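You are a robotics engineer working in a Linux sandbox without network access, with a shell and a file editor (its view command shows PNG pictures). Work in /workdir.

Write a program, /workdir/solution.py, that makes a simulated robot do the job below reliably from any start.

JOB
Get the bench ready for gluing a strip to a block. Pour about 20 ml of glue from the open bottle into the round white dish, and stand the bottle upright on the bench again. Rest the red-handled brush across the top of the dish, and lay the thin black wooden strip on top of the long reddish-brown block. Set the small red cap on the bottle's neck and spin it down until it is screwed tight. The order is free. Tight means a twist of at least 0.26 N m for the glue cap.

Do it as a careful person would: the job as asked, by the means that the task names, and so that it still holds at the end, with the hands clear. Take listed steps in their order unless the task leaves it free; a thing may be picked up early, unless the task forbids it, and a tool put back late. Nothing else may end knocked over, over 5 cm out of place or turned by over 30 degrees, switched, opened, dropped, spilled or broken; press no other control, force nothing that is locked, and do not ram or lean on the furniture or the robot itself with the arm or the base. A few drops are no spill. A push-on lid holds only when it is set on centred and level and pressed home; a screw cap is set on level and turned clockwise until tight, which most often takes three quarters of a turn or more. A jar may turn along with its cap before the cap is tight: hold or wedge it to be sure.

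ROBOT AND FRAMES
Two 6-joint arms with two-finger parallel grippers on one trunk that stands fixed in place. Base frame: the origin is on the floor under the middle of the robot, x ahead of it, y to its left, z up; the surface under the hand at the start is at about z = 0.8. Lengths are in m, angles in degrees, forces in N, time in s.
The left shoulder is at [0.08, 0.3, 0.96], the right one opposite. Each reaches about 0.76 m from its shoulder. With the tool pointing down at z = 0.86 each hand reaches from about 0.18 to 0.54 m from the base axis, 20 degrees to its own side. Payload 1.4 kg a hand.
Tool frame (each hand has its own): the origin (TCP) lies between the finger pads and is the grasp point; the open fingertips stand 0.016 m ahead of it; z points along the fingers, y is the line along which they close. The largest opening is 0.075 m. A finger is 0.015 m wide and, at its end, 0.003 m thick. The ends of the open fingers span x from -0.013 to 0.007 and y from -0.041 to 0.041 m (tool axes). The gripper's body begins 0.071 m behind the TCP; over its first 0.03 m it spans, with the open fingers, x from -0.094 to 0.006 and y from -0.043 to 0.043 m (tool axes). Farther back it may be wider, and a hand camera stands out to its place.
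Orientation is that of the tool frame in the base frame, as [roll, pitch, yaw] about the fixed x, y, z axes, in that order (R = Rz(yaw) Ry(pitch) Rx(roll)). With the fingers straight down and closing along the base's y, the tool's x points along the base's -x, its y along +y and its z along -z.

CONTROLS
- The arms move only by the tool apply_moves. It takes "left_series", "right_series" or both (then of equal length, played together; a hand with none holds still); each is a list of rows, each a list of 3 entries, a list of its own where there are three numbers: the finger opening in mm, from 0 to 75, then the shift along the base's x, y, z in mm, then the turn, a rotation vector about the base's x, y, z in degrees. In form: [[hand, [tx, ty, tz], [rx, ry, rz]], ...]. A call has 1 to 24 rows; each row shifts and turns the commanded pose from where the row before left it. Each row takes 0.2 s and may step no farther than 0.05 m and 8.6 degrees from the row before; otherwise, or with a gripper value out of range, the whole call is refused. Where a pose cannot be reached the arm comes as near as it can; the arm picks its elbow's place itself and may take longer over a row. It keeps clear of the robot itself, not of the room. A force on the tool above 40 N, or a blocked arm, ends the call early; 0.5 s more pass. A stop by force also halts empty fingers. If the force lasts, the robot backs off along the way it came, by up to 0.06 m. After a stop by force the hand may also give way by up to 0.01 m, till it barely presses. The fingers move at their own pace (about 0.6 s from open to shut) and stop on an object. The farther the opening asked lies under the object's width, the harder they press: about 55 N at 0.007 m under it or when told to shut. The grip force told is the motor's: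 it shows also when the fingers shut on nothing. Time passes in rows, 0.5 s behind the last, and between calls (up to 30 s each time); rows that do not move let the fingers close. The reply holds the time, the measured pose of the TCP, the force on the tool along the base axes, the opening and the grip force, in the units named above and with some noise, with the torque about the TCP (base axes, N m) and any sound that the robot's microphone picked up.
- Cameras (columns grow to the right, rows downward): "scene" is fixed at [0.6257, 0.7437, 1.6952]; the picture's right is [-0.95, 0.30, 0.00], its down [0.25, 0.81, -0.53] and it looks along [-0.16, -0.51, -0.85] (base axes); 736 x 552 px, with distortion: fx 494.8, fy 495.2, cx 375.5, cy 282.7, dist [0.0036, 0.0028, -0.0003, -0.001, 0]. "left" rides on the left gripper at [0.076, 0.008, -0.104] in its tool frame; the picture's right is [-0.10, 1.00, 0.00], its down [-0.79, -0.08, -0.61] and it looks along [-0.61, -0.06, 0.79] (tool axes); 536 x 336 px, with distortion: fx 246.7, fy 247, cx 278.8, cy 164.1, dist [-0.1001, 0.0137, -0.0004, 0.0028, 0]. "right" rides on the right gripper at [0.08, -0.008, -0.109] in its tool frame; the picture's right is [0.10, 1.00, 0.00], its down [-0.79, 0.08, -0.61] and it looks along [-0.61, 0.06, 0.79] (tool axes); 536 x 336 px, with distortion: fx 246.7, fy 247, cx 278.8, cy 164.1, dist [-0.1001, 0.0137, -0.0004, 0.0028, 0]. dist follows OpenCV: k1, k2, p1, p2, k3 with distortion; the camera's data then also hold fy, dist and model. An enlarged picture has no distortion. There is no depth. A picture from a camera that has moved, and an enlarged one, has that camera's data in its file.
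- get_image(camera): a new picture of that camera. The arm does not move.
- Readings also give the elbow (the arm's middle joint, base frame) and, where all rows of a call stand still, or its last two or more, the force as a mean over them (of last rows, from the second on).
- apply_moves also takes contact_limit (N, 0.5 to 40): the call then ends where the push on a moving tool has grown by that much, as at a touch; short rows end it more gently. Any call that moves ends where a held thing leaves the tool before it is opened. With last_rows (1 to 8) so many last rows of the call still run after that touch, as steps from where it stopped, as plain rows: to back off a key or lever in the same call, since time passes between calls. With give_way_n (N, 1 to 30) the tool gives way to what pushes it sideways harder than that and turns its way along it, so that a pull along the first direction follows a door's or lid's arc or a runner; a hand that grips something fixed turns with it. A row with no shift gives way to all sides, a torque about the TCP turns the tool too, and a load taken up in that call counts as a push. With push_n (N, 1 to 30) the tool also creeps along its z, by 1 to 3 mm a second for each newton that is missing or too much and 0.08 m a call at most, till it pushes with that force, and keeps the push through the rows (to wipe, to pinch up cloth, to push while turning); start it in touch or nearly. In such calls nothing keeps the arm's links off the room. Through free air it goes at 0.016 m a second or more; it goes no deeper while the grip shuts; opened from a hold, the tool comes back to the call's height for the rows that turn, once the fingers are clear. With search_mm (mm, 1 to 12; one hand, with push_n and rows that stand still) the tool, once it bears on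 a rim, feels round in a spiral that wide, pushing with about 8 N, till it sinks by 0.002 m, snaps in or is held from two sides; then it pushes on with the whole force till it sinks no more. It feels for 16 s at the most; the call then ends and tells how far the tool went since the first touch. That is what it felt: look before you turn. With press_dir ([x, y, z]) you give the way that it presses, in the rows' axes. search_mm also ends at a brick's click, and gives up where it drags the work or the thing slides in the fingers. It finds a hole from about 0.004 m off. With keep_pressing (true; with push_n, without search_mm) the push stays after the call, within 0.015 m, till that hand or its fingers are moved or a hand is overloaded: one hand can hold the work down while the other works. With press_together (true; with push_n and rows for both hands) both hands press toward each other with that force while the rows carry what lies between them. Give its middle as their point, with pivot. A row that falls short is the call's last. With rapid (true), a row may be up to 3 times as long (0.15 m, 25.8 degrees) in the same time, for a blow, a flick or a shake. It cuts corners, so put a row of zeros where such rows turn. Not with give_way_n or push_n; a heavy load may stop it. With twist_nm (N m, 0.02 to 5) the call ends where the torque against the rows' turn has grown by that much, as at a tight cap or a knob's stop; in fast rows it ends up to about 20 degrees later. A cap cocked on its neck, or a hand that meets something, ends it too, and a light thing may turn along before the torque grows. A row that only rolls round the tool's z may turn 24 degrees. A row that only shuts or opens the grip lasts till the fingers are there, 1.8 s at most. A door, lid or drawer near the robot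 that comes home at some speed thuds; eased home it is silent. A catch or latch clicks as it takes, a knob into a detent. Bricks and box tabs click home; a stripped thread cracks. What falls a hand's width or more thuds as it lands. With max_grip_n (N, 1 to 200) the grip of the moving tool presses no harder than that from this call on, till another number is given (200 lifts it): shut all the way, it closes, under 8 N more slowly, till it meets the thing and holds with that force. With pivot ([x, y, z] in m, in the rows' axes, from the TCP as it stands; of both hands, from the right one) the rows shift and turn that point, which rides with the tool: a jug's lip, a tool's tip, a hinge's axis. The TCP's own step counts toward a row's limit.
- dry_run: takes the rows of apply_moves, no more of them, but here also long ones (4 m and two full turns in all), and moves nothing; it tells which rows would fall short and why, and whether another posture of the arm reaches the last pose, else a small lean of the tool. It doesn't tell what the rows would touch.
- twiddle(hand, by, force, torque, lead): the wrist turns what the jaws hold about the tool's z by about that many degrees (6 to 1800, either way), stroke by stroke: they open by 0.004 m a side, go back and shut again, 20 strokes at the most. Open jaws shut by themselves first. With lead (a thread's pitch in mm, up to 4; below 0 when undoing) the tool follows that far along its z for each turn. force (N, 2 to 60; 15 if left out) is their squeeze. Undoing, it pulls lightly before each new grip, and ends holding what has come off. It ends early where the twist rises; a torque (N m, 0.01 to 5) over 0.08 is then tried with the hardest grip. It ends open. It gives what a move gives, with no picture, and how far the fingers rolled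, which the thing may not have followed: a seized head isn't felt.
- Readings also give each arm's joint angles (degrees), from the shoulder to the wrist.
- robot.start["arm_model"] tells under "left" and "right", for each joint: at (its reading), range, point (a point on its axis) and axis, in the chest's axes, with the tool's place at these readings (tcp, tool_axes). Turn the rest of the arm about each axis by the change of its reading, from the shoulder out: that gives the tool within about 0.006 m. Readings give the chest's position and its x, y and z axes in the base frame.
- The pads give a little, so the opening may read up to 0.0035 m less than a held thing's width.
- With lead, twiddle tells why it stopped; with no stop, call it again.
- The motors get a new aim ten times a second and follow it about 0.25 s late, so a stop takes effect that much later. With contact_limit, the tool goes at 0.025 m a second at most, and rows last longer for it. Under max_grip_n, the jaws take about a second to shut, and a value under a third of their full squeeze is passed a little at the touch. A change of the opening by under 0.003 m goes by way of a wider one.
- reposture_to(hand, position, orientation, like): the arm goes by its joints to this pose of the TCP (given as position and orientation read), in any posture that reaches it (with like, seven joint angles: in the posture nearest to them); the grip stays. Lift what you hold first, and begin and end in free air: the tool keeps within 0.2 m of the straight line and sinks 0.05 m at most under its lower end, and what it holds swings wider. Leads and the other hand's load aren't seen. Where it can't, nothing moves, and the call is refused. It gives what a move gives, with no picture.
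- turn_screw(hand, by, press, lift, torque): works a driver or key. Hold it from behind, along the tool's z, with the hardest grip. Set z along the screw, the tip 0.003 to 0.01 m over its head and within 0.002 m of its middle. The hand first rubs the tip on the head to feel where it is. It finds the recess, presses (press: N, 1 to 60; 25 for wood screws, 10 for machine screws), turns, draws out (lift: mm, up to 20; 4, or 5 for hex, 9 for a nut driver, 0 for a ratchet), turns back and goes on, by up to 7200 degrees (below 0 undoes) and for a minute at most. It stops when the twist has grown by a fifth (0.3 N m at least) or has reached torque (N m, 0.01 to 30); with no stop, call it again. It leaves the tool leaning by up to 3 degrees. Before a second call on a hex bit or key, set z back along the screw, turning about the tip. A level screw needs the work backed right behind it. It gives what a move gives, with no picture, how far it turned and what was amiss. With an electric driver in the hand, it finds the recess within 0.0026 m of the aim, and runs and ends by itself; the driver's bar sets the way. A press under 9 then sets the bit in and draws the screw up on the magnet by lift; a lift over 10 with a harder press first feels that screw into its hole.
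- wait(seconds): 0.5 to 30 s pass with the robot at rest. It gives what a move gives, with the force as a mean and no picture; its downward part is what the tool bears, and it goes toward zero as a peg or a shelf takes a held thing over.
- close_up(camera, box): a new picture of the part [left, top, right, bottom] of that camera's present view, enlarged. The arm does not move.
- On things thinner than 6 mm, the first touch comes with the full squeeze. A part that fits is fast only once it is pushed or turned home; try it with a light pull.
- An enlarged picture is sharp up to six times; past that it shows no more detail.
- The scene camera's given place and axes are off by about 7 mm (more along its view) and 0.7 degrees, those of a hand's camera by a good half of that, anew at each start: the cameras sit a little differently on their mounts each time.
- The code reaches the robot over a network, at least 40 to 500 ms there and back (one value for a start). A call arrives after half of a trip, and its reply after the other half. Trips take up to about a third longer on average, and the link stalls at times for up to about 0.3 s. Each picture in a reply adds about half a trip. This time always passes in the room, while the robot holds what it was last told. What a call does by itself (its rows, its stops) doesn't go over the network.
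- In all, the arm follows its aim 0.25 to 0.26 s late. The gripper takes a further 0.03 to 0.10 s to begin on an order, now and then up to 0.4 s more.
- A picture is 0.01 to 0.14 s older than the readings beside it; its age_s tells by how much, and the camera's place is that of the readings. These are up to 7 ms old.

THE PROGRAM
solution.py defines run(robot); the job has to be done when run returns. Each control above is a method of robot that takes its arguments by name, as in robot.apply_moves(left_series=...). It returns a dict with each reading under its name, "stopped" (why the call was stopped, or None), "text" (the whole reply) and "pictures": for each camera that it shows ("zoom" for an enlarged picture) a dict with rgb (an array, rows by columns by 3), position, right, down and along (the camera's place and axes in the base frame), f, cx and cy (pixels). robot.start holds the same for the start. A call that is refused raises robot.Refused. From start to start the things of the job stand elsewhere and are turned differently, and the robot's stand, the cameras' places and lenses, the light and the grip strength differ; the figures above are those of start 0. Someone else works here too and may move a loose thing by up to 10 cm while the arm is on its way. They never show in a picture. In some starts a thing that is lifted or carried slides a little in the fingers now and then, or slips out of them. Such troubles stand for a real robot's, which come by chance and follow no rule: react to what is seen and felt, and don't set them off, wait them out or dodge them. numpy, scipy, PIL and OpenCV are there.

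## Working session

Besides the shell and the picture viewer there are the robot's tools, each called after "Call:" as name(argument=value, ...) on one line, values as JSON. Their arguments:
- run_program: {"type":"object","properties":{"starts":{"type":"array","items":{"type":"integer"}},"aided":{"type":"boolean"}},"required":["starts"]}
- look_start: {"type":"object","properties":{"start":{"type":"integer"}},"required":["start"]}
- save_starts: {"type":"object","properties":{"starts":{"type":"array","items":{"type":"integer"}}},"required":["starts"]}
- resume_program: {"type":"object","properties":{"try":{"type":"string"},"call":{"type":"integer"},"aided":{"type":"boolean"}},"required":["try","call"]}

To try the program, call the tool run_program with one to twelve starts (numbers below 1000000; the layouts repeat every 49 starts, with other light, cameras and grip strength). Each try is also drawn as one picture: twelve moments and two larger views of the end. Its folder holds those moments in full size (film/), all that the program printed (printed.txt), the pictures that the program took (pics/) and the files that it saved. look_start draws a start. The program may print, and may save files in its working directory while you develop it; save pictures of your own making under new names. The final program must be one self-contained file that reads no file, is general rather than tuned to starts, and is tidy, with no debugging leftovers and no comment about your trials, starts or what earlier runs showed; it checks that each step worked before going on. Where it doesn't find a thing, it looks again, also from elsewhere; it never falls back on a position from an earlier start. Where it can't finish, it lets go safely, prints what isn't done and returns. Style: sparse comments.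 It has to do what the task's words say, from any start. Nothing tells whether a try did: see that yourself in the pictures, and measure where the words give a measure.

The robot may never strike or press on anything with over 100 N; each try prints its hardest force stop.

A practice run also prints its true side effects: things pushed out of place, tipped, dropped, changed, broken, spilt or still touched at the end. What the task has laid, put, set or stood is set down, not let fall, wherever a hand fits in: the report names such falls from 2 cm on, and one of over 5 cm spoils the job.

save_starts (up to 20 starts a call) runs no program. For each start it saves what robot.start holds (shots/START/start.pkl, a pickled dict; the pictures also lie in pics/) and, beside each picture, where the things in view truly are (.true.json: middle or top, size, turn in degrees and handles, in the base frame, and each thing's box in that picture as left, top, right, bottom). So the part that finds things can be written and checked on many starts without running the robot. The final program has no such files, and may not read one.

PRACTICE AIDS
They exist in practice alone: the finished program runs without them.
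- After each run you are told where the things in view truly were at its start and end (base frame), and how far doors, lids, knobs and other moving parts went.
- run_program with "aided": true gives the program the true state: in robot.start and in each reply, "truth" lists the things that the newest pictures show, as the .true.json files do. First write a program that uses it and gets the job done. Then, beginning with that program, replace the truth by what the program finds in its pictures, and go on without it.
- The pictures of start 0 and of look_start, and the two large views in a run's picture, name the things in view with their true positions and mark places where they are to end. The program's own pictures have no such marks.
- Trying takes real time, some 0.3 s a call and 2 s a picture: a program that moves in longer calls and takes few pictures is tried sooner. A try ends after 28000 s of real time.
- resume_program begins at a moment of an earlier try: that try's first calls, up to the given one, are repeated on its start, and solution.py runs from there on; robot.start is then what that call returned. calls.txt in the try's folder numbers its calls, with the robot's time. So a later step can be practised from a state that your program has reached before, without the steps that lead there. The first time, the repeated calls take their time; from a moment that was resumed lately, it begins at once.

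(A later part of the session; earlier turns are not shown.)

View /tmp/v.png

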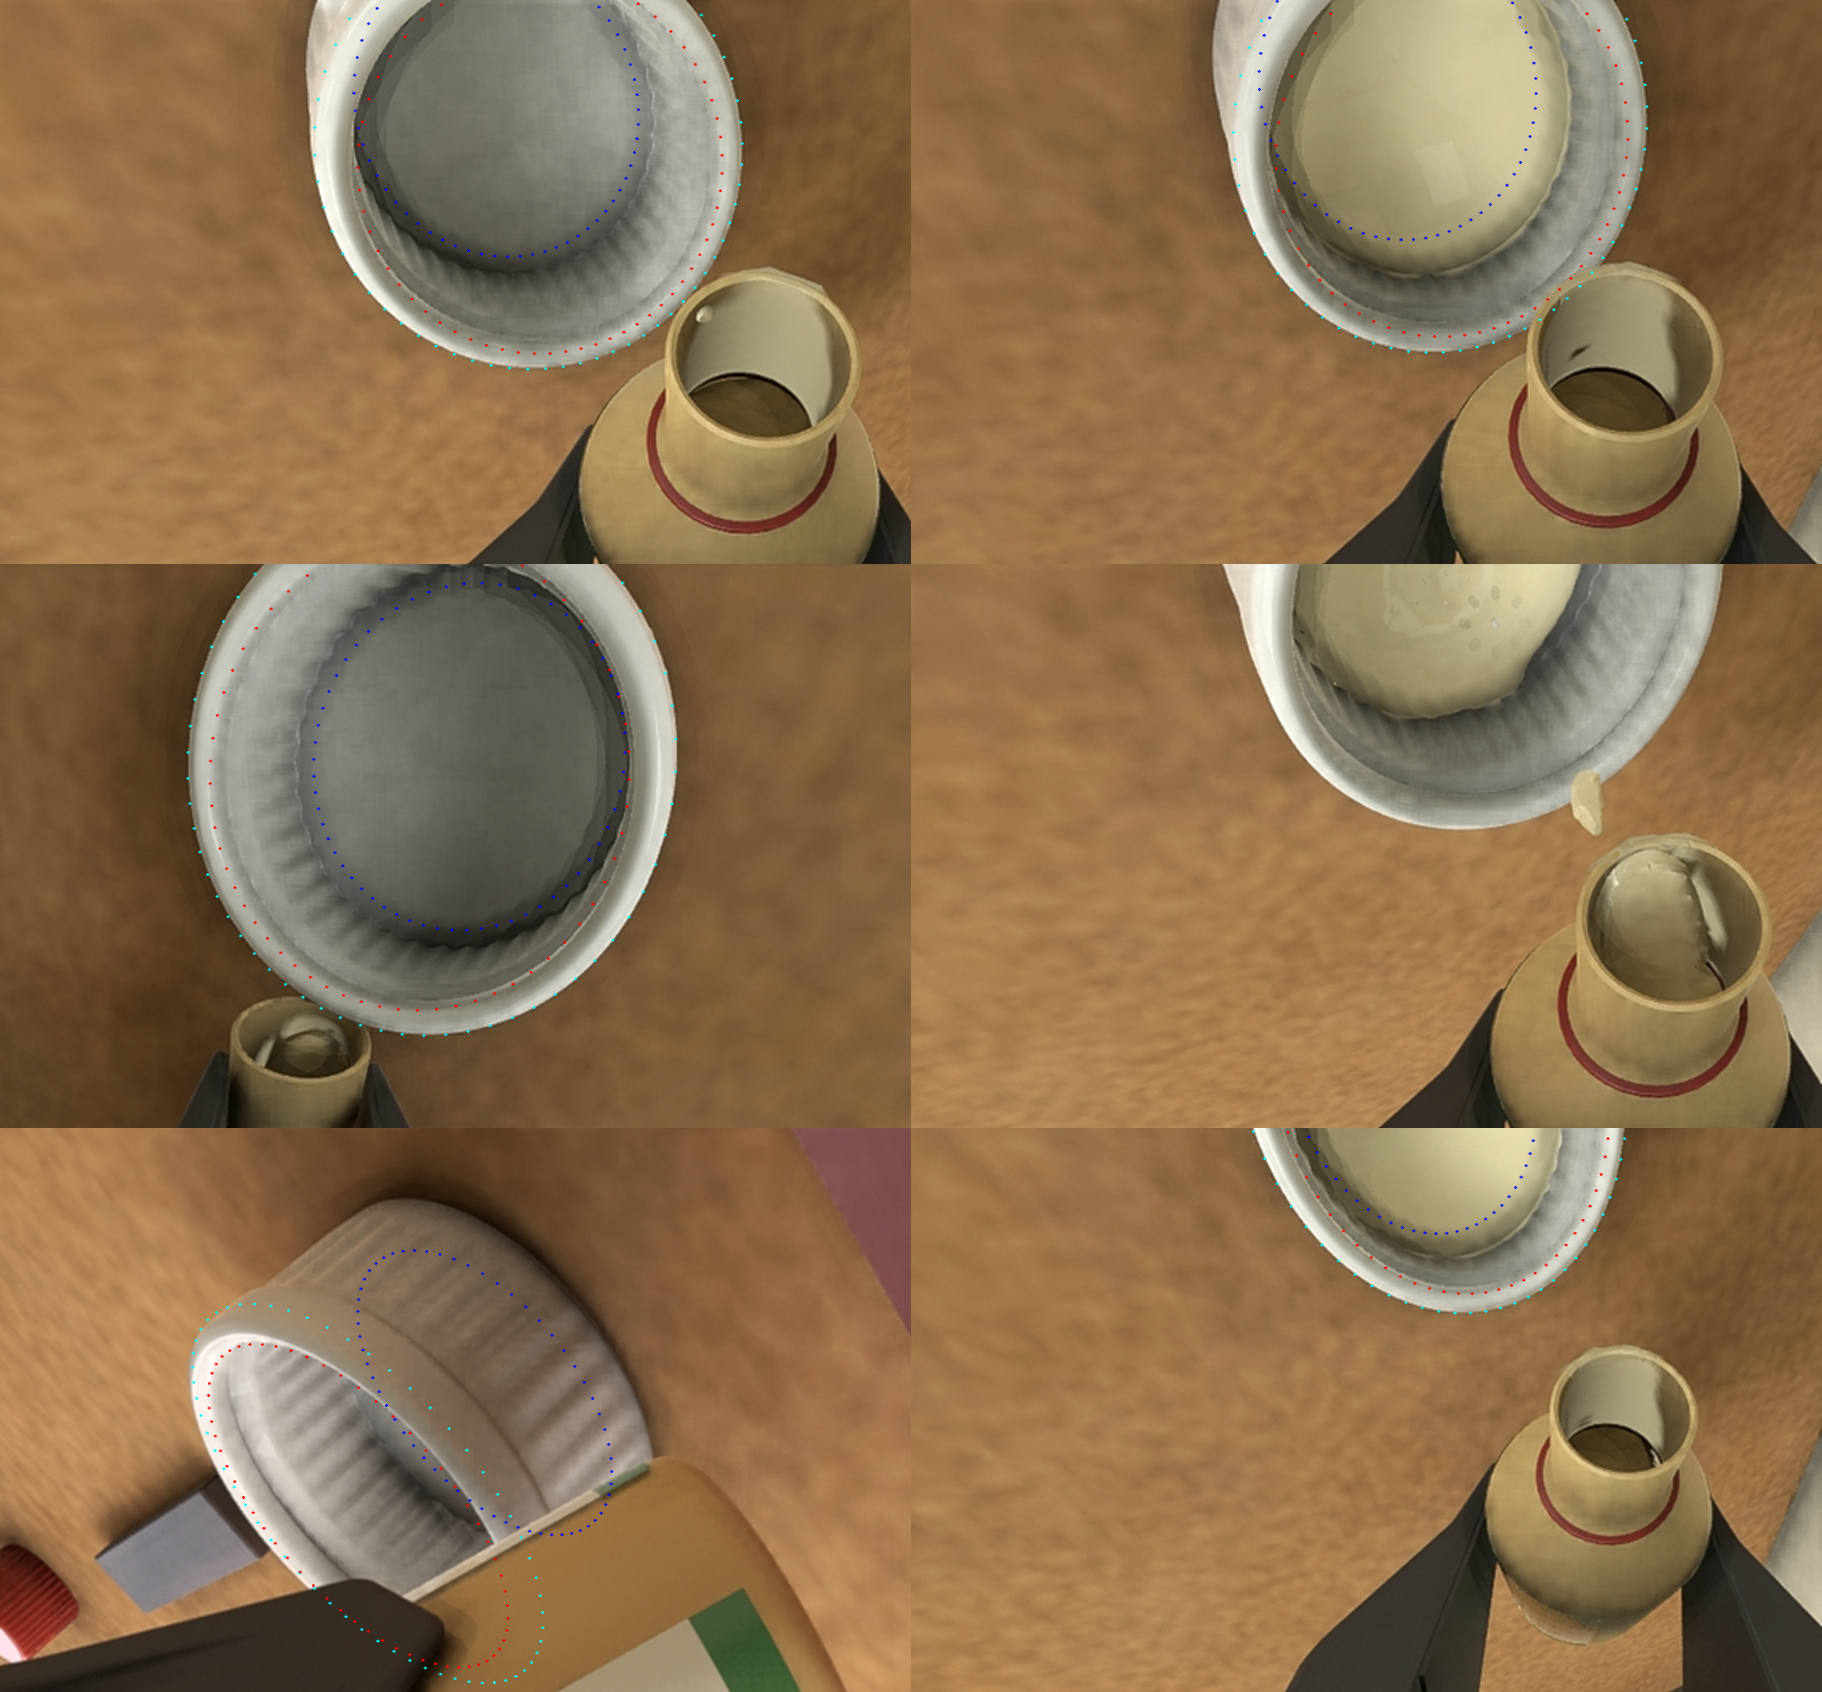

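```bash
cd /workdir; ls; wc -l src/* dev/*; cat src/a_geom.py src/b_view.py
```

```text
__pycache__
dev
pics
runs
shots
solution.py
src
start0
     183 src/a_geom.py
     198 src/b_view.py
      70 src/c_body.py
     216 src/d_things.py
     230 src/e_rig.py
     147 src/f_eyes.py
      14 dev/ba1.py
      36 dev/ba2.py
      18 dev/ba3.py
     667 dev/ba_005_start0.pkl
     657 dev/ba_005_start1.pkl
       5 dev/build.sh
      11 dev/chk_body.py
      35 dev/colors.py
      44 dev/design.py
      35 dev/det1.py
      34 dev/fit1.py
      65 dev/kin0.py
       4 dev/lib.py
   10161 dev/m0.png
    8453 dev/m12.png
    9492 dev/m24.png
    2671 dev/m36.png
      19 dev/mont.py
      30 dev/off.py
      17 dev/rect.py
     120 dev/reg.txt
      16 dev/reg1.py
    1827 dev/reg_005_start0.pkl
    1820 dev/reg_005_start1.pkl
       8 dev/sheet.py
       5 dev/t1.py
      27 dev/t2.py
       4 dev/t3.py
      12 dev/t4.py
       7 dev/t5.py
      45 dev/tools.py
    4794 dev/v.png
    7902 dev/v2.png
      62 dev/vis0.py
      22 dev/x1.py
      29 dev/x2.py
      33 dev/x3.py
      15 dev/x4.py
      23 dev/x5.py
      15 dev/x6.py
      35 dev/x7.py
   50333 total
"""Pour glue into the dish, cap the bottle, lay the strip on the block and rest the brush on the dish.

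The arms' readings are off by degrees, so the bench's cork is mapped first and every
hand picture is located on that map. Things are found by fitting their shapes to the pictures.
"""
import cv2
import numpy as np
from scipy.optimize import least_squares
from scipy.spatial.transform import Rotation

DEG = np.pi / 180
BENCH = 0.8
UP = np.array([0.0, 0.0, 1.0])


class Trouble(Exception):
    """A step could not be done as planned."""


# ---------------------------------------------------------------- geometry

def turn(axis, angle):
    angle = np.asarray(angle, float)
    i, j = (axis + 1) % 3, (axis + 2) % 3
    R = np.zeros(angle.shape + (3, 3))
    R[..., axis, axis] = 1
    R[..., i, i] = R[..., j, j] = np.cos(angle)
    R[..., j, i] = np.sin(angle)
    R[..., i, j] = -R[..., j, i]
    return R


def rx(angle):
    return turn(0, angle)


def ry(angle):
    return turn(1, angle)


def rz(angle):
    return turn(2, angle)


def pose(R=np.eye(3), p=(0, 0, 0)):
    R, p = np.asarray(R, float), np.asarray(p, float)
    T = np.zeros(np.broadcast_shapes(R.shape[:-2], p.shape[:-1]) + (4, 4))
    T[..., :3, :3], T[..., :3, 3], T[..., 3, 3] = R, p, 1
    return T


def inv(T):
    R = np.swapaxes(T[..., :3, :3], -1, -2)
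    return pose(R, -(R @ T[..., :3, 3:])[..., 0])


def carry(T, points):
    return np.asarray(points) @ np.swapaxes(T[..., :3, :3], -1, -2) + T[..., None, :3, 3]


def shifted(T, by):
    return pose(p=by) @ T


def rotvec(R):
    return Rotation.from_matrix(R).as_rotvec()


def spin(vector):
    return Rotation.from_rotvec(vector).as_matrix()


def nudge(x):
    return pose(spin(x[..., 3:]), x[..., :3])


def gap(A, B):
    """Distance and angle between poses."""
    trace = np.einsum("...ij,...ij", A[..., :3, :3], B[..., :3, :3])
    return (np.linalg.norm(A[..., :3, 3] - B[..., :3, 3], axis=-1),
            np.arccos(np.clip((trace - 1) / 2, -1, 1)))


def blend(A, B, t):
    t = np.asarray(t, float)[:, None]
    R = spin(t * rotvec(B[:3, :3] @ A[:3, :3].T)) @ A[:3, :3]
    return pose(R, A[:3, 3] + t * (B[:3, 3] - A[:3, 3]))


def standing(x, y, yaw=0.0, z=BENCH):
    x, y, z = np.broadcast_arrays(x, y, z)
    return pose(rz(yaw), np.stack([x, y, z], -1))


def heading(T):
    return np.arctan2(T[..., 1, 0], T[..., 0, 0])


def lean(T):
    return np.arccos(np.clip(T[..., 2, 2], -1, 1))


def wrap(angle):
    return (angle + np.pi) % (2 * np.pi) - np.pi


def unit(v):
    return v / np.maximum(np.linalg.norm(v, axis=-1, keepdims=True), 1e-12)


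def mesh(*axes):
    return [a.ravel() for a in np.meshgrid(*axes, indexing="ij")]


def pointing(azimuth, tilt, side=0.0):
    """Tool axes: fingers down, swung by tilt toward azimuth (camera behind for tilt > 0)."""
    return rz(azimuth) @ rx(side) @ ry(np.pi - np.asarray(tilt, float))


# ---------------------------------------------------------------- kinematics

SIDE = {"left": 1, "right": -1}
UPPER_ARM, FOREARM, WRIST, ELBOW_BEND = 0.264, 0.2522, 0.074, 13.76 * DEG
TOOL = np.array([0.044, 0.0, 0.1665])
LOW = np.array([-110, -85, 24, -88, -88, -118]) * DEG
HIGH = np.array([110, 115, 172, 88, 88, 118]) * DEG


def arm_base(hand):
    return np.array([0.06, 0.3 * SIDE[hand], 0.96])


def links(hand, q):
    """Shoulder, elbow, wrist pitch joint, wrist centre, wrist link axes and tool pose."""
    q = np.moveaxis(np.asarray(q, float), -1, 0)
    R = rz(q[0])
    shoulder = arm_base(hand) + 0.02 * R[..., 0]
    elbow = shoulder + UPPER_ARM * (R @ ry(q[1]))[..., 2]
    pitch = elbow + FOREARM * (R @ ry(q[1] + q[2] - ELBOW_BEND))[..., 2]
    W = R @ ry(q[1] + q[2] + q[3])
    centre = pitch + WRIST * W[..., 2]
    R = W @ rx(q[4]) @ rz(q[5])
    return shoulder, elbow, pitch, centre, W, pose(R, centre + R @ TOOL)


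def fk(hand, q):
    return links(hand, q)[-1]


def ik(hand, T):
    """Joint angles; out of reach, the elbow comes out straight and so beyond its limit."""
    w = T[..., :3, 3] - T[..., :3, :3] @ TOOL - arm_base(hand)
    q0 = np.arctan2(w[..., 1], w[..., 0])
    M = rz(-q0) @ T[..., :3, :3]
    s = np.arctan2(M[..., 0, 2], M[..., 2, 2])
    s = np.where(s < -np.pi / 2, s + 2 * np.pi, s)
    r = np.hypot(w[..., 0], w[..., 1]) - 0.02 - WRIST * np.sin(s)
    z = w[..., 2] - WRIST * np.cos(s)
    c = np.clip((r * r + z * z - UPPER_ARM ** 2 - FOREARM ** 2) / (2 * UPPER_ARM * FOREARM), -1, 1)
    e = np.arccos(c)
    q1 = np.arctan2(r, z) - np.arctan2(FOREARM * np.sin(e), UPPER_ARM + FOREARM * c)
    q2 = e + ELBOW_BEND
    return np.stack([q0, q1, q2, s - q1 - q2, -np.arcsin(np.clip(M[..., 1, 2], -1, 1)),
                     np.arctan2(M[..., 1, 0], M[..., 1, 1])], -1)


def slack(q):
    return np.minimum(q - LOW, HIGH - q).min(-1)


def read_pose(reply, hand):
    R = Rotation.from_euler("xyz", reply[hand + "_orientation"], degrees=True).as_matrix()
    return pose(R, reply[hand + "_position"])


def read_joints(reply, hand):
    q = ik(hand, read_pose(reply, hand))
    if q[2] > ELBOW_BEND + 6 * DEG and abs(q[4]) < 84 * DEG:
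        return q
    a, s = np.array(reply[hand + "_joint angles"])[[0, 1, 3, 4, 5, 6]] * DEG, -SIDE[hand]
    return np.array([s * a[0], a[1], a[2], a[3], s * (a[4] - np.pi / 2), s * a[5]])


# ---------------------------------------------------------------- pictures

def ramp(x, zero, one):
    return np.clip((x - zero) / (one - zero), 0, 1)


def sample(image, uv):
    flat = np.asarray(uv, np.float32).reshape(-1, 2)
    count = len(flat)
    flat = np.vstack([flat, np.zeros((-count % 512 or 512, 2), np.float32)]).reshape(-1, 512, 2)
    out = cv2.remap(image, flat, None, cv2.INTER_LINEAR, borderMode=cv2.BORDER_REPLICATE)
    return out.reshape((-1,) + image.shape[2:])[:count].reshape(uv.shape[:-1] + image.shape[2:])


def fill(shape, polygons):
    mask = np.zeros(shape, np.uint8)
    for polygon in polygons:
        points = np.clip(polygon, -2e4, 2e4).astype(np.float32)
        cv2.fillConvexPoly(mask, np.round(cv2.convexHull(points) * 8).astype(np.int32), 1, shift=3)
    return mask


def grow(mask, pixels):
    size = 2 * abs(int(pixels)) + 1
    kernel = cv2.getStructuringElement(cv2.MORPH_ELLIPSE, (size, size))
    return (cv2.dilate if pixels > 0 else cv2.erode)(mask.astype(np.uint8), kernel) > 0


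def camera_pose(picture):
    u, _, vt = np.linalg.svd(np.array([picture["right"], picture["down"], picture["along"]], float).T)
    return pose(u @ vt, picture["position"])


class View:
    """A picture with its lens and the best estimate of where it was taken."""

    def __init__(self, picture, T, cork=None):
        self.rgb = np.asarray(picture["rgb"])
        self.shape = self.rgb.shape[:2]
        self.f = np.array([picture["f"], picture.get("fy", picture["f"])], float)
        self.c = np.array([picture["cx"], picture["cy"]], float) - 0.5
        self.dist = np.array(picture.get("dist", np.zeros(5)), float)
        self.T = T
        self.hidden = np.zeros(self.shape, bool)
        self.located = False
        smooth = cv2.GaussianBlur(self.rgb.astype(np.float32), (0, 0), 0.8) + 4
        self.tone = np.dstack([np.log(smooth[..., 0] / smooth[..., 1]), np.log(smooth[..., 1] / smooth[..., 2]),
                               np.log(smooth.mean(-1))])
        self.cork = self.cork_tone() if cork is None else cork
        self.maps = {}

    def cork_tone(self):
        tone = self.tone[::3, ::3].reshape(-1, 3)
        tone = tone[(tone[:, 0] > 0.05) & (tone[:, 0] < 0.5) & (tone[:, 1] > 0.24) & (tone[:, 1] < 0.7)]
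        return np.median(tone, 0) if len(tone) > 300 else np.array([0.27, 0.41, 4.6], np.float32)

    def colour(self, name):
        """How much each pixel looks like a material, judged against the cork."""
        if name not in self.maps:
            self.maps[name] = COLOURS[name](*np.moveaxis(self.tone - self.cork, -1, 0)).astype(np.float32)
        return self.maps[name]

    def project(self, points):
        local = (np.asarray(points) - self.T[:3, 3]) @ self.T[:3, :3]
        depth = np.maximum(local[..., 2], 1e-3)
        x, y = local[..., 0] / depth, local[..., 1] / depth
        if self.dist.any():
            k1, k2, p1, p2, k3 = self.dist
            r2 = np.minimum(x * x + y * y, 3.0)
            k = 1 + r2 * (k1 + r2 * (k2 + r2 * k3))
            u, v = np.clip(x, -2, 2), np.clip(y, -2, 2)
            x, y = x * k + 2 * p1 * u * v + p2 * (r2 + 2 * u * u), y * k + p1 * (r2 + 2 * v * v) + 2 * p2 * u * v
        return np.stack([x, y], -1) * self.f + self.c

    def rays(self, uv):
        xy = (np.asarray(uv, float).reshape(-1, 1, 2) - self.c) / self.f
        if self.dist.any():
            xy = cv2.undistortPoints(xy, np.eye(3), self.dist)
        return np.c_[xy[:, 0], np.ones(len(xy))]

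    def inside(self, uv, border=1):
        return ((uv >= border) & (uv <= np.array(self.shape[::-1]) - 1 - border)).all(-1)

    def shows(self, uv, border=1):
        pixel = np.clip(np.round(uv), 0, np.array(self.shape[::-1]) - 1).astype(int)
        return self.inside(uv, border) & ~self.hidden[pixel[..., 1], pixel[..., 0]]

    def scale(self, point):
        """Pixels per metre at a point."""
        return self.f[0] / max((point - self.T[:3, 3]) @ self.T[:3, 2], 0.03)


def on_plane(T, rays, z=BENCH):
    d = rays @ T[:3, :3].T
    return T[:3, 3] + d * ((z - T[2, 3]) / np.minimum(d[:, 2], -1e-3))[:, None]


COLOURS = {
    "cork": lambda a, b, l: ramp(abs(a), 0.13, 0.07) * ramp(b, -0.22, -0.12) * ramp(b, 0.3, 0.2),
    "red": lambda a, b, l: ramp(a, 0.16, 0.36) * ramp(b, -0.05, -0.14),
    "maroon": lambda a, b, l: ramp(a, -0.17, -0.07) * ramp(a, 0.45, 0.32) * ramp(b, -0.2, -0.3),
    "dark": lambda a, b, l: ramp(a, -0.04, -0.13) * ramp(b, -0.14, -0.26) * ramp(l, 0.3, 0.0),
    "black": lambda a, b, l: ramp(a, -0.02, -0.1) * ramp(b, -0.08, -0.18) * ramp(l, -0.1, -0.5),
    "grey": lambda a, b, l: ramp(a, -0.06, -0.15) * ramp(a, -0.5, -0.42) * ramp(b, -0.12, -0.22),
    "green": lambda a, b, l: ramp(a, -0.38, -0.52) * ramp(b, -0.42, -0.3),
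    "label": lambda a, b, l: ramp(a, -0.08, -0.17),
    "cream": lambda a, b, l: ramp(a, -0.04, -0.1) * ramp(a, -0.36, -0.26) * ramp(b, -0.26, -0.16),
}


class BenchMap:
    """The cork's grain seen from above, a millimetre to a cell."""
    ORIGIN, CELL, SHAPE = np.array([0.1, -0.8]), 0.001, (900, 1720)
    HALF = 17

    def __init__(self):
        self.grain = np.zeros(self.SHAPE, np.float32)
        self.known = np.zeros(self.SHAPE, bool)

    def flatten(self, view, reach):
        height, width = view.shape
        u, v = mesh(np.linspace(0, width - 1, 12), np.linspace(0, height - 1, 12))
        seen = on_plane(view.T, view.rays(np.c_[u, v]))[:, :2]
        seen = np.clip(seen, view.T[:2, 3] - reach, view.T[:2, 3] + reach)
        low = np.clip((seen.min(0) - self.ORIGIN) / self.CELL, 0, np.array(self.SHAPE) - 60).astype(int)
        high = np.clip((seen.max(0) - self.ORIGIN) / self.CELL, low + 60, self.SHAPE).astype(int)
        i, j = np.mgrid[low[0]:high[0], low[1]:high[1]]
        points = np.dstack([self.ORIGIN[0] + i * self.CELL, self.ORIGIN[1] + j * self.CELL, np.full(i.shape, BENCH)])
        uv = view.project(points).astype(np.float32)
        away = points - view.T[:3, 3]
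        distance = np.linalg.norm(away, axis=-1)
        good = view.inside(uv) & (distance < reach) & (-away[..., 2] > 0.24 * distance)
        cork = cv2.GaussianBlur(view.colour("cork") * ~view.hidden, (0, 0), 1)
        weight = grow(good & (cv2.remap(cork, uv, None, cv2.INTER_LINEAR) > 0.6), -3).astype(np.float32)
        fine = max(view.scale(points[good].mean(0)) * self.CELL if good.any() else 1, 0.6)
        light = cv2.GaussianBlur(np.log(view.rgb.sum(-1, dtype=np.float32) + 10), (0, 0), 0.5 * fine)
        light = cv2.remap(light, uv, None, cv2.INTER_LINEAR)

        def mean(image, sigma):
            return cv2.GaussianBlur(image * weight, (0, 0), sigma) / (cv2.GaussianBlur(weight, (0, 0), sigma) + 1e-3)
        grain = mean(light, 1) - mean(light, 5)
        return low, grain / (np.sqrt(mean(grain * grain, 7)) + 2e-3) * weight, weight > 0

    def add(self, view, reach):
        (i, j), grain, good = self.flatten(view, reach)
        area = np.s_[i:i + grain.shape[0], j:j + grain.shape[1]]
        fresh = good & ~self.known[area]
        self.grain[area][fresh] = grain[fresh]
        self.known[area] |= good

    def match(self, view, search):
        """Rays of the view and the map's points that show the same grain."""
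        low, grain, good = self.flatten(view, 0.5)
        h, far = self.HALF, self.HALF + search
        cover = cv2.blur(good.astype(np.float32), (2 * h + 1, 2 * h + 1), borderType=cv2.BORDER_CONSTANT)
        stride = int(np.clip(np.sqrt((cover > 0.8).sum() / 90), 9, 40))
        pairs = []
        for i, j in np.argwhere(cover[::stride, ::stride] > 0.8) * stride:
            m, n = low + (i, j)
            if min(i, j) < h or i + h >= good.shape[0] or j + h >= good.shape[1]:
                continue
            if min(m, n) < far or m + far >= self.SHAPE[0] or n + far >= self.SHAPE[1]:
                continue
            c = cv2.matchTemplate(self.grain[m - far:m + far + 1, n - far:n + far + 1] + 1e-2,
                                  grain[i - h:i + h + 1, j - h:j + h + 1], cv2.TM_CCORR_NORMED)
            _, peak, _, (x, y) = cv2.minMaxLoc(c)
            if peak > 0.5 and 0 < x < 2 * search and 0 < y < 2 * search:
                dy = 0.5 * (c[y - 1, x] - c[y + 1, x]) / min(c[y - 1, x] - 2 * peak + c[y + 1, x], -1e-6)
                dx = 0.5 * (c[y, x - 1] - c[y, x + 1]) / min(c[y, x - 1] - 2 * peak + c[y, x + 1], -1e-6)
                pairs.append([m, n, m + y + dy - search, n + x + dx - search])
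        if len(pairs) < 10:
            return None
        here, there = (self.ORIGIN + np.array(pairs).reshape(-1, 2, 2) * self.CELL).transpose(1, 0, 2)
        inliers = cv2.findHomography(here, there, cv2.RANSAC, 0.0025 if search > 8 else 0.001, maxIters=4000)[1]
        if inliers is None or inliers.sum() < max(10, 0.3 * len(here)):
            return None
        keep = inliers[:, 0] > 0
        here, there = (np.c_[p[keep], np.full(keep.sum(), BENCH)] for p in (here, there))
        rays = (here - view.T[:3, 3]) @ view.T[:3, :3]
        return rays / rays[:, 2:], there

    def locate(self, view, search):
        """Correct the view's pose; returns the matches, or None and leaves it as it was."""
        guess = view.T
        trust = np.repeat([0.2 / (search * self.CELL), 0.07 / (search * self.CELL)], 3)
        for radius in (search, 5) if search < 20 else (search, 8, 4):
            found = self.match(view, radius)
            if found is None:
                view.T = guess
                return None
            rays, points = found
            fit = least_squares(lambda x: np.r_[(on_plane(guess @ nudge(x), rays) - points)[:, :2].ravel() * 1e3,
                                                x * trust * 10], np.zeros(6), x_scale=0.01, loss="soft_l1", f_scale=0.5)
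            view.T = guess @ nudge(fit.x)
        view.located = True
        return found
```

```bash
cd /workdir; cat src/c_body.py src/d_things.py
```

```text
# ---------------------------------------------------------------- the robot's shape

# Slices of a finger: z, far edge in x, thickness. Its near edge is at x = 0.007.
FINGER = np.array([[16, -7, 3], [8, -15, 4.5], [0, -23, 6], [-8, -31, 8.5], [-19, -42, 13], [-32, -56, 19],
                   [-46, -94, 25], [-64, -94, 25]]) / 1000
TIP = np.array([0.0065, 0.0017, 0.0157])


def box(x, y, z):
    return np.stack(mesh(x, y, z), -1) / 1000


def gripper_parts(opening):
    """Convex pieces of the hand in the tool frame."""
    parts = [box([-94, 4], [-46, 46], [-88, -64]), box([-76, -12], [-31, 31], [-200, -88]),
             box([-94, 7], [-opening * 500 - 25, opening * 500 + 25], [-72, -57])]
    for side in (1, -1):
        slices = [[[x, side * (opening / 2 + y), z] for x in (0.007, far) for y in (0, thick)] for z, far, thick in FINGER]
        parts += [np.array(a + b) for a, b in zip(slices, slices[1:])]
    return parts


def gripper_spheres(opening):
    spheres = []
    for z, far, thick in FINGER:
        count = int((0.007 - far) / (0.007 + 0.2 * (0.016 - z))) + 2
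        spheres += [[x, side * (opening / 2 + y), z, 0] for side in (1, -1) for x in np.linspace(far, 0.007, count)
                    for y in ((0, thick) if z < 0.01 else (thick / 2,))]
    spheres += [[x, y, -0.076, 0.012] for x in (-0.08, -0.055, -0.03, -0.006) for y in (-0.036, -0.012, 0.012, 0.036)]
    spheres += [[-0.044, 0, z, 0.031] for z in (-0.105, -0.13, -0.155, -0.178)] + [[-0.082, 0, -0.1, 0.018]]
    spheres += [[x, 0, -0.12, 0.011] for x in (0.0, 0.02, 0.04, 0.06)]
    return np.array(spheres)


def arm_spheres(hand, q, opening, lens):
    """Centres (per posture) and radii of spheres that cover the arm; the fingertips come first."""
    shoulder, elbow, pitch, centre, W, T = links(hand, q)
    local = np.vstack([gripper_spheres(opening), np.r_[lens + [0.007, 0, -0.009], 0.019]])
    axis = -W[..., 0]
    rest = [(centre + 0.05 * axis, 0.035), (centre + 0.066 * axis, 0.035), ((centre + pitch) / 2, 0.036), (pitch, 0.042)]
    rest += [(elbow + t * (pitch - elbow), 0.046) for t in (0, 0.2, 0.4, 0.6, 0.8)]
    rest += [(shoulder + t * (elbow - shoulder), 0.045) for t in (0, 0.33, 0.66)]
    centres = np.concatenate([carry(T, local[:, :3]), np.stack([c for c, _ in rest], -2)], -2)
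    return centres, np.r_[local[:, 3], [r for _, r in rest]]


def find_fingertips(views, expected):
    """Pixels of the two open fingertips: what stays dark while the cork passes behind."""
    warm = []
    for view in views:
        level = view.rgb[..., 0].astype(np.float32) - view.rgb[..., 2]
        cork = view.colour("cork")
        around = cv2.GaussianBlur(level * cork, (0, 0), 12) / (cv2.GaussianBlur(cork, (0, 0), 12) + 0.01)
        near = cv2.GaussianBlur(cork, (0, 0), 12) > 0.15
        warm.append(np.where(near, np.clip(level / np.maximum(around, 15), 0, 1), np.nan).astype(np.float32))
    warm = np.sort(np.nan_to_num(warm), 0)[-2 if len(views) > 2 else -1:].mean(0)
    tips = []
    for u, v in np.round(expected).astype(int):
        patch = cv2.resize(warm[v - 30:v + 45, u - 35:u + 35], None, fx=4, fy=4, interpolation=cv2.INTER_CUBIC)
        count, labels, stats, _ = cv2.connectedComponentsWithStats((patch < 0.5).astype(np.uint8))
        if count < 2:
            return None
        rows, columns = np.nonzero(labels == 1 + np.argmax(stats[1:, 4]))
        top = rows <= rows.min() + 5
        if rows.min() == 0 or np.ptp(columns[top]) > 40:
            return None
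        tips.append([u - 35 + (columns[top].mean() - 1.5) / 4, v - 30 + (rows.min() - 2) / 4])
    return np.array(tips)


# ---------------------------------------------------------------- the things

def lathe(*rings, count=28):
    angle = np.arange(count) * 2 * np.pi / count
    return np.vstack([np.c_[r * np.cos(angle), r * np.sin(angle), np.full(count, z)] for r, z in rings]) / 1000


def slab(outline, z):
    return np.array([[x, side * y, h] for x, y in outline for side in (1, -1) for h in z]) / 1000


def facing_up(x, y, z):
    points = box(x, y, [z])
    return points, np.tile(UP, (len(points), 1))


def facing_out(*rings):
    points = lathe(*rings, count=14)
    return points, unit(points * [1, 1, 0])


def sides(x, y, z):
    along, across = np.linspace(-0.8, 0.8, 5) * x, np.linspace(-0.8, 0.8, 5) * y
    return (np.vstack([box(along, [-y], [z]), box(along, [y], [z]), box([-x], across, [z]), box([x], across, [z])]),
            np.repeat([[0, -1.0, 0], [0, 1, 0], [-1, 0, 0], [1, 0, 0]], 5, 0))


class Thing:
    """Convex parts (for outlines), colour probes (for finding) and a size; x is its length."""

    def __init__(self, name, size, symmetry, parts, probes, seed):
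        self.name, self.size, self.symmetry = name, np.array(size) / 1000, symmetry * DEG
        self.parts, self.probes = parts, probes
        self.seed = seed[0], np.array(seed[1]) / 1000
        self.round = symmetry == 0
        self.T = None
        x, y, z = size[0] / 2, size[1] / 2, size[2]
        self.fence = facing_out((x + 5, 0)) if self.round else sides(x + 5, y + 5, 0)
        self.skin = np.vstack([part for _, part in parts]) if self.round else box(
            np.linspace(-x, x, int(x / 7) + 1), [-y, y], [0, z])

    def distance(self, points, T=None):
        local = carry(inv(self.T if T is None else T), points)
        height = abs(local[..., 2] - self.size[2] / 2) - self.size[2] / 2
        if self.round:
            radius = self.size[0] / 2
            if self.name == "bottle":
                radius = np.interp(local[..., 2], [0.07, 0.091], [radius, 0.0145])
            out = [np.hypot(local[..., 0], local[..., 1]) - radius, height]
        else:
            out = [abs(local[..., 0]) - self.size[0] / 2, abs(local[..., 1]) - self.size[1] / 2, height]
        return np.linalg.norm(np.maximum(out, 0), axis=0) + np.minimum(np.max(out, 0), 0)

    def silhouette(self, view, T=None):
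        T = self.T if T is None else T
        if ((carry(T, self.skin) - view.T[:3, 3]) @ view.T[:3, 2]).min() < 0.02:
            return np.zeros(view.shape, bool)
        return fill(view.shape, [view.project(carry(T, part)) for _, part in self.parts]) > 0

    def score(self, view, poses, fence=True):
        """How well the colours fit at each pose, and how much of the thing is in sight there."""
        def probe(points, normals, image, cull=True):
            world = carry(poses, points)
            uv = view.project(world)
            front = (unit(view.T[:3, 3] - world) * carry(pose(poses[:, :3, :3]), normals)).sum(-1) > 0.15
            front |= not cull
            seen = front & view.shows(uv)
            return sample(image, uv), seen, front

        total, shown, count, groups = np.ones(len(poses)), 0, 0, 0
        for colour, (points, normals) in self.probes:
            value, seen, front = probe(points, normals, view.colour(colour))
            total *= np.where(seen.any(1), (value * seen).sum(1) / np.maximum(seen.sum(1), 1) + 0.02, 0.7)
            shown, count, groups = shown + seen.sum(1), count + front.sum(1), groups + 1
        total **= 1 / groups
        if fence:
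            points, normals = self.fence
            own = np.max([view.colour(colour) for colour in {colour for colour, _ in self.parts}], 0)
            low, seen_low, _ = probe(points, normals, own, False)
            high, seen_high, _ = probe(points + self.size * UP, normals, own, False)
            free = np.where(seen_low & seen_high, 1 - np.minimum(low, high), 0.75)
            total *= free.mean(1) ** 2
        return total, shown / np.maximum(count, 1)

    def edges(self, view, T, reach):
        """Outline points of the model, their image normals and the edges seen near them."""
        hulls, samples = [], []
        for _, part in self.parts:
            uv = view.project(carry(T, part)).astype(np.float32)
            hulls.append(cv2.convexHull(uv, returnPoints=False)[:, 0])
        pixels = view.scale(T[:3, 3])
        masks = [grow(fill(view.shape, [view.project(carry(T, part))]), 2) for _, part in self.parts] if len(hulls) > 1 else []
        for k, ((colour, part), hull) in enumerate(zip(self.parts, hulls)):
            a, b = part[hull], part[np.roll(hull, -1)]
            length = np.linalg.norm(view.project(carry(T, b)) - view.project(carry(T, a)), axis=1)
            at = np.r_[0, np.cumsum(length)]
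            where = np.linspace(0, at[-1], int(np.clip(at[-1] / 3, 24, 110)), endpoint=False) + 0.01
            i = np.clip(np.searchsorted(at, where) - 1, 0, len(a) - 1)
            points = a[i] + ((where - at[i]) / np.maximum(length[i], 1e-6))[:, None] * (b[i] - a[i])
            uv = view.project(carry(T, points))
            along = unit(view.project(carry(T, points + 1e-3 * unit(b[i] - a[i]))) - uv)
            normal = np.c_[along[:, 1], -along[:, 0]]
            normal *= np.sign((normal * (uv - uv.mean(0))).sum(1))[:, None]
            keep = view.shows(uv, 3) & view.shows(uv + 3 * normal) & view.shows(uv - 3 * normal)
            for j, mask in enumerate(masks):
                if j != k:
                    keep &= sample(mask.astype(np.float32), uv + 2.5 * normal) < 0.5
            if keep.any():
                samples.append((colour, points[keep], uv[keep], normal[keep]))
        rows, count = [], 0
        steps = np.arange(-(reach * pixels + 5.5) // 1, (reach * pixels + 5.5) // 1 + 0.1, 0.5)
        for colour, points, uv, normal in samples:
            line = uv[:, None] + steps[:, None] * normal[:, None]
            rgb, own = sample(view.rgb.astype(np.float32), line), sample(view.colour(colour), line)
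            slope = np.linalg.norm(rgb[:, 8:-4] - rgb[:, 4:-8], axis=-1)
            merit = slope * (own[:, :-12] + 0.05) * (1.1 - own[:, 12:]) * np.exp(-0.5 * (steps[6:-6] / steps[-1]) ** 2)
            merit *= view.shows(line[:, 6:-6])
            best = np.clip(np.argmax(merit, 1), 3, merit.shape[1] - 4)
            n = np.arange(len(best))
            around = best[:, None] + np.arange(-3, 4)
            weight = np.maximum(slope[n[:, None], around] - 0.6 * slope[n[:, None], around].max(1, keepdims=True), 0) + 1e-6
            found = (weight * steps[6:-6][around]).sum(1) / weight.sum(1)
            good = merit[n, best] > 4
            rows.append(np.c_[points, normal, uv + found[:, None] * normal][good])
            count += len(points)
        return (np.vstack(rows) if rows else np.zeros((0, 7))), count

    def refine(self, views, place, prior, reaches=(0.005, 0.002, 0.001)):
        """Fit place(x) to the outline; prior holds the spread of each unknown. Returns pose and support."""
        x, support = np.zeros(len(prior)), 0.0
        for reach in reaches:
            data = [(view, *self.edges(view, place(x), reach)) for view in views]
            if sum(len(rows) for _, rows, _ in data) < 10:
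                return place(x), 0.0

            def misfit(x):
                T = place(x)
                return np.concatenate([((view.project(carry(T, rows[:, :3])) - rows[:, 5:]) * rows[:, 3:5]).sum(1)
                                       / max(1, view.scale(T[:3, 3]) * 0.0005) for view, rows, _ in data] + [x / prior])
            fit = least_squares(misfit, x, x_scale=np.asarray(prior), loss="cauchy" if reach < 0.003 else "soft_l1", f_scale=0.8)
            x = fit.x
            support = (abs(fit.fun[:-len(x)]) < 1.6).sum() / sum(count for _, _, count in data)
        return place(x), support

    def find(self, view, z=BENCH, near=None, radius=0.15):
        """The best pose lying flat at height z, with its merit; None if the thing isn't seen."""
        colour, seed = self.seed
        v, u = np.nonzero((view.colour(colour) > 0.5) & ~view.hidden)
        if len(u) < 12:
            return None
        thin = np.random.default_rng(0).permutation(len(u))[:20000]
        spots = on_plane(view.T, view.rays(np.c_[u, v][thin]), z + seed[2])[:, :2]
        if self.name == "bottle":
            spots += 0.022 * unit(spots - view.T[:2, 3])
        keep = (spots > [0.15, -0.7]).all(1) & (spots < [0.95, 0.85]).all(1) & (np.linalg.norm(spots - view.T[:2, 3], axis=1) < 1.6)
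        if near is not None:
            keep &= np.linalg.norm(spots - near[:2], axis=1) < radius + 0.04
        cell = 0.004 if self.size[1] < 0.04 else 0.006
        spots = np.unique(np.round(spots[keep] / cell), axis=0)[:, None] * cell
        if not len(spots):
            return None
        if self.name == "felt":
            spots = np.unique(np.round((spots + box([-35, -18, 0, 18, 35], [-35, -18, 0, 18, 35], [0])[:, :2]).reshape(-1, 2) / cell), axis=0)[:, None] * cell
        yaw = np.arange(0, max(self.symmetry - 1e-6, 1e-6), 9 * DEG)
        centres = spots[::len(spots) * len(yaw) // 40000 + 1] - seed[0] * np.c_[np.cos(yaw), np.sin(yaw)]
        poses = standing(centres[..., 0], centres[..., 1], yaw, z).reshape(-1, 4, 4)
        rough = carry(poses, self.probes[0][1][0][::3]) if not self.round and self.name != "felt" else None
        if rough is not None and len(poses) > 3000:
            poses = poses[np.argsort(-sample(view.colour(self.probes[0][0]), view.project(rough)).mean(1))[:12000]]
        score, shown = self.score(view, poses)
        score *= ramp(shown, 0.2, 0.7)
        best = None
        for _ in range(3):
            k = np.argmax(score)
            if score[k] < 0.25:
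                break
            start = poses[k]
            score[np.linalg.norm(poses[:, :2, 3] - start[:2, 3], axis=1) < 0.025] = 0
            T, support = self.refine([view], lambda x: start @ standing(x[0], x[1], x[2], 0),
                                     [0.02, 0.02, 1e-3 if self.round else 0.3], (0.007, 0.004, 0.002, 0.001))
            fit, sight = self.score(view, T[None])
            merit = np.sqrt(fit[0] * support) * ramp(sight[0], 0.2, 0.7)
            if best is None or merit > best[1]:
                best = T, merit
        return best if best and best[1] > 0.5 else None


def make_things():
    bulb = [(-82.5, 3), (-80, 8), (-75, 12.5), (-66, 15), (-56, 14), (-38, 10)]
    things = [
        Thing("block", (195, 60, 18), 180, [("maroon", box([-97.5, 97.5], [-30, 30], [0, 18]))],
              [("maroon", facing_up(np.linspace(-90, 90, 7), [-23, 0, 23], 18))], ("maroon", (0, 0, 18))),
        Thing("bottle", (53, 53, 114), 0,
              [("label", lathe((25.5, 1), (26.5, 4), (26.5, 70))), ("cream", lathe((26.5, 70), (24.5, 75), (14, 88))),
               ("cream", lathe((11.5, 88), (11.5, 114)))],
              [("green", facing_out((26.5, 52), (26.5, 66))), ("label", facing_out((26.5, 15), (26.5, 35))),
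               ("cream", facing_out((22, 78), (11.5, 102)))], ("green", (0, 0, 58))),
        Thing("brush", (165, 30, 16), 360,
              [("red", slab(bulb, [4, 12])), ("red", slab([(-40, 10), (-8, 10.5)], [4, 12])),
               ("grey", slab([(-8, 13), (28, 13)], [2, 14])), ("black", slab([(28, 13), (82.5, 14)], [2, 13]))],
              [("red", facing_up([-76, -58, -48, -38, -28, -16], [-5, 0, 5], 12)), ("grey", facing_up([0, 10, 20], [-7, 0, 7], 14)),
               ("black", facing_up([38, 55, 72], [-7, 0, 7], 13))], ("red", (-45, 0, 12))),
        Thing("dish", (69, 69, 35), 0, [("grey", lathe((31, 0.5), (33, 4), (34.5, 28), (34.5, 33), (33, 35)))],
              [("grey", (lathe((31.5, 35), (18, 35), count=14), np.tile(UP, (28, 1)))), ("grey", facing_out((33, 8), (33.5, 22)))],
              ("grey", (0, 0, 35))),
        Thing("cap", (29, 29, 24), 0, [("red", lathe((14.5, 0), (14.5, 22.5), (13.5, 24)))],
              [("red", (lathe((11, 24), (5, 24), count=8), np.tile(UP, (16, 1)))), ("red", facing_out((14.5, 4), (14.5, 14)))],
              ("red", (0, 0, 20))),
        Thing("strip", (89, 20, 7), 180, [("dark", box([-44.5, 44.5], [-10, 10], [0, 7]))],
              [("dark", facing_up(np.linspace(-40, 40, 7), [-6, 0, 6], 7))], ("dark", (0, 0, 7))),
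        Thing("felt", (70, 50, 30), 180, [("grey", box([-35, 35], [-25, 25], [0, 8]))],
              [("grey", sides(35, 25, 4)), ("cork", facing_up([-22, 0, 22], [-14, 14], 30))], ("grey", (0, 0, 4))),
    ]
    return {thing.name: thing for thing in things}
```

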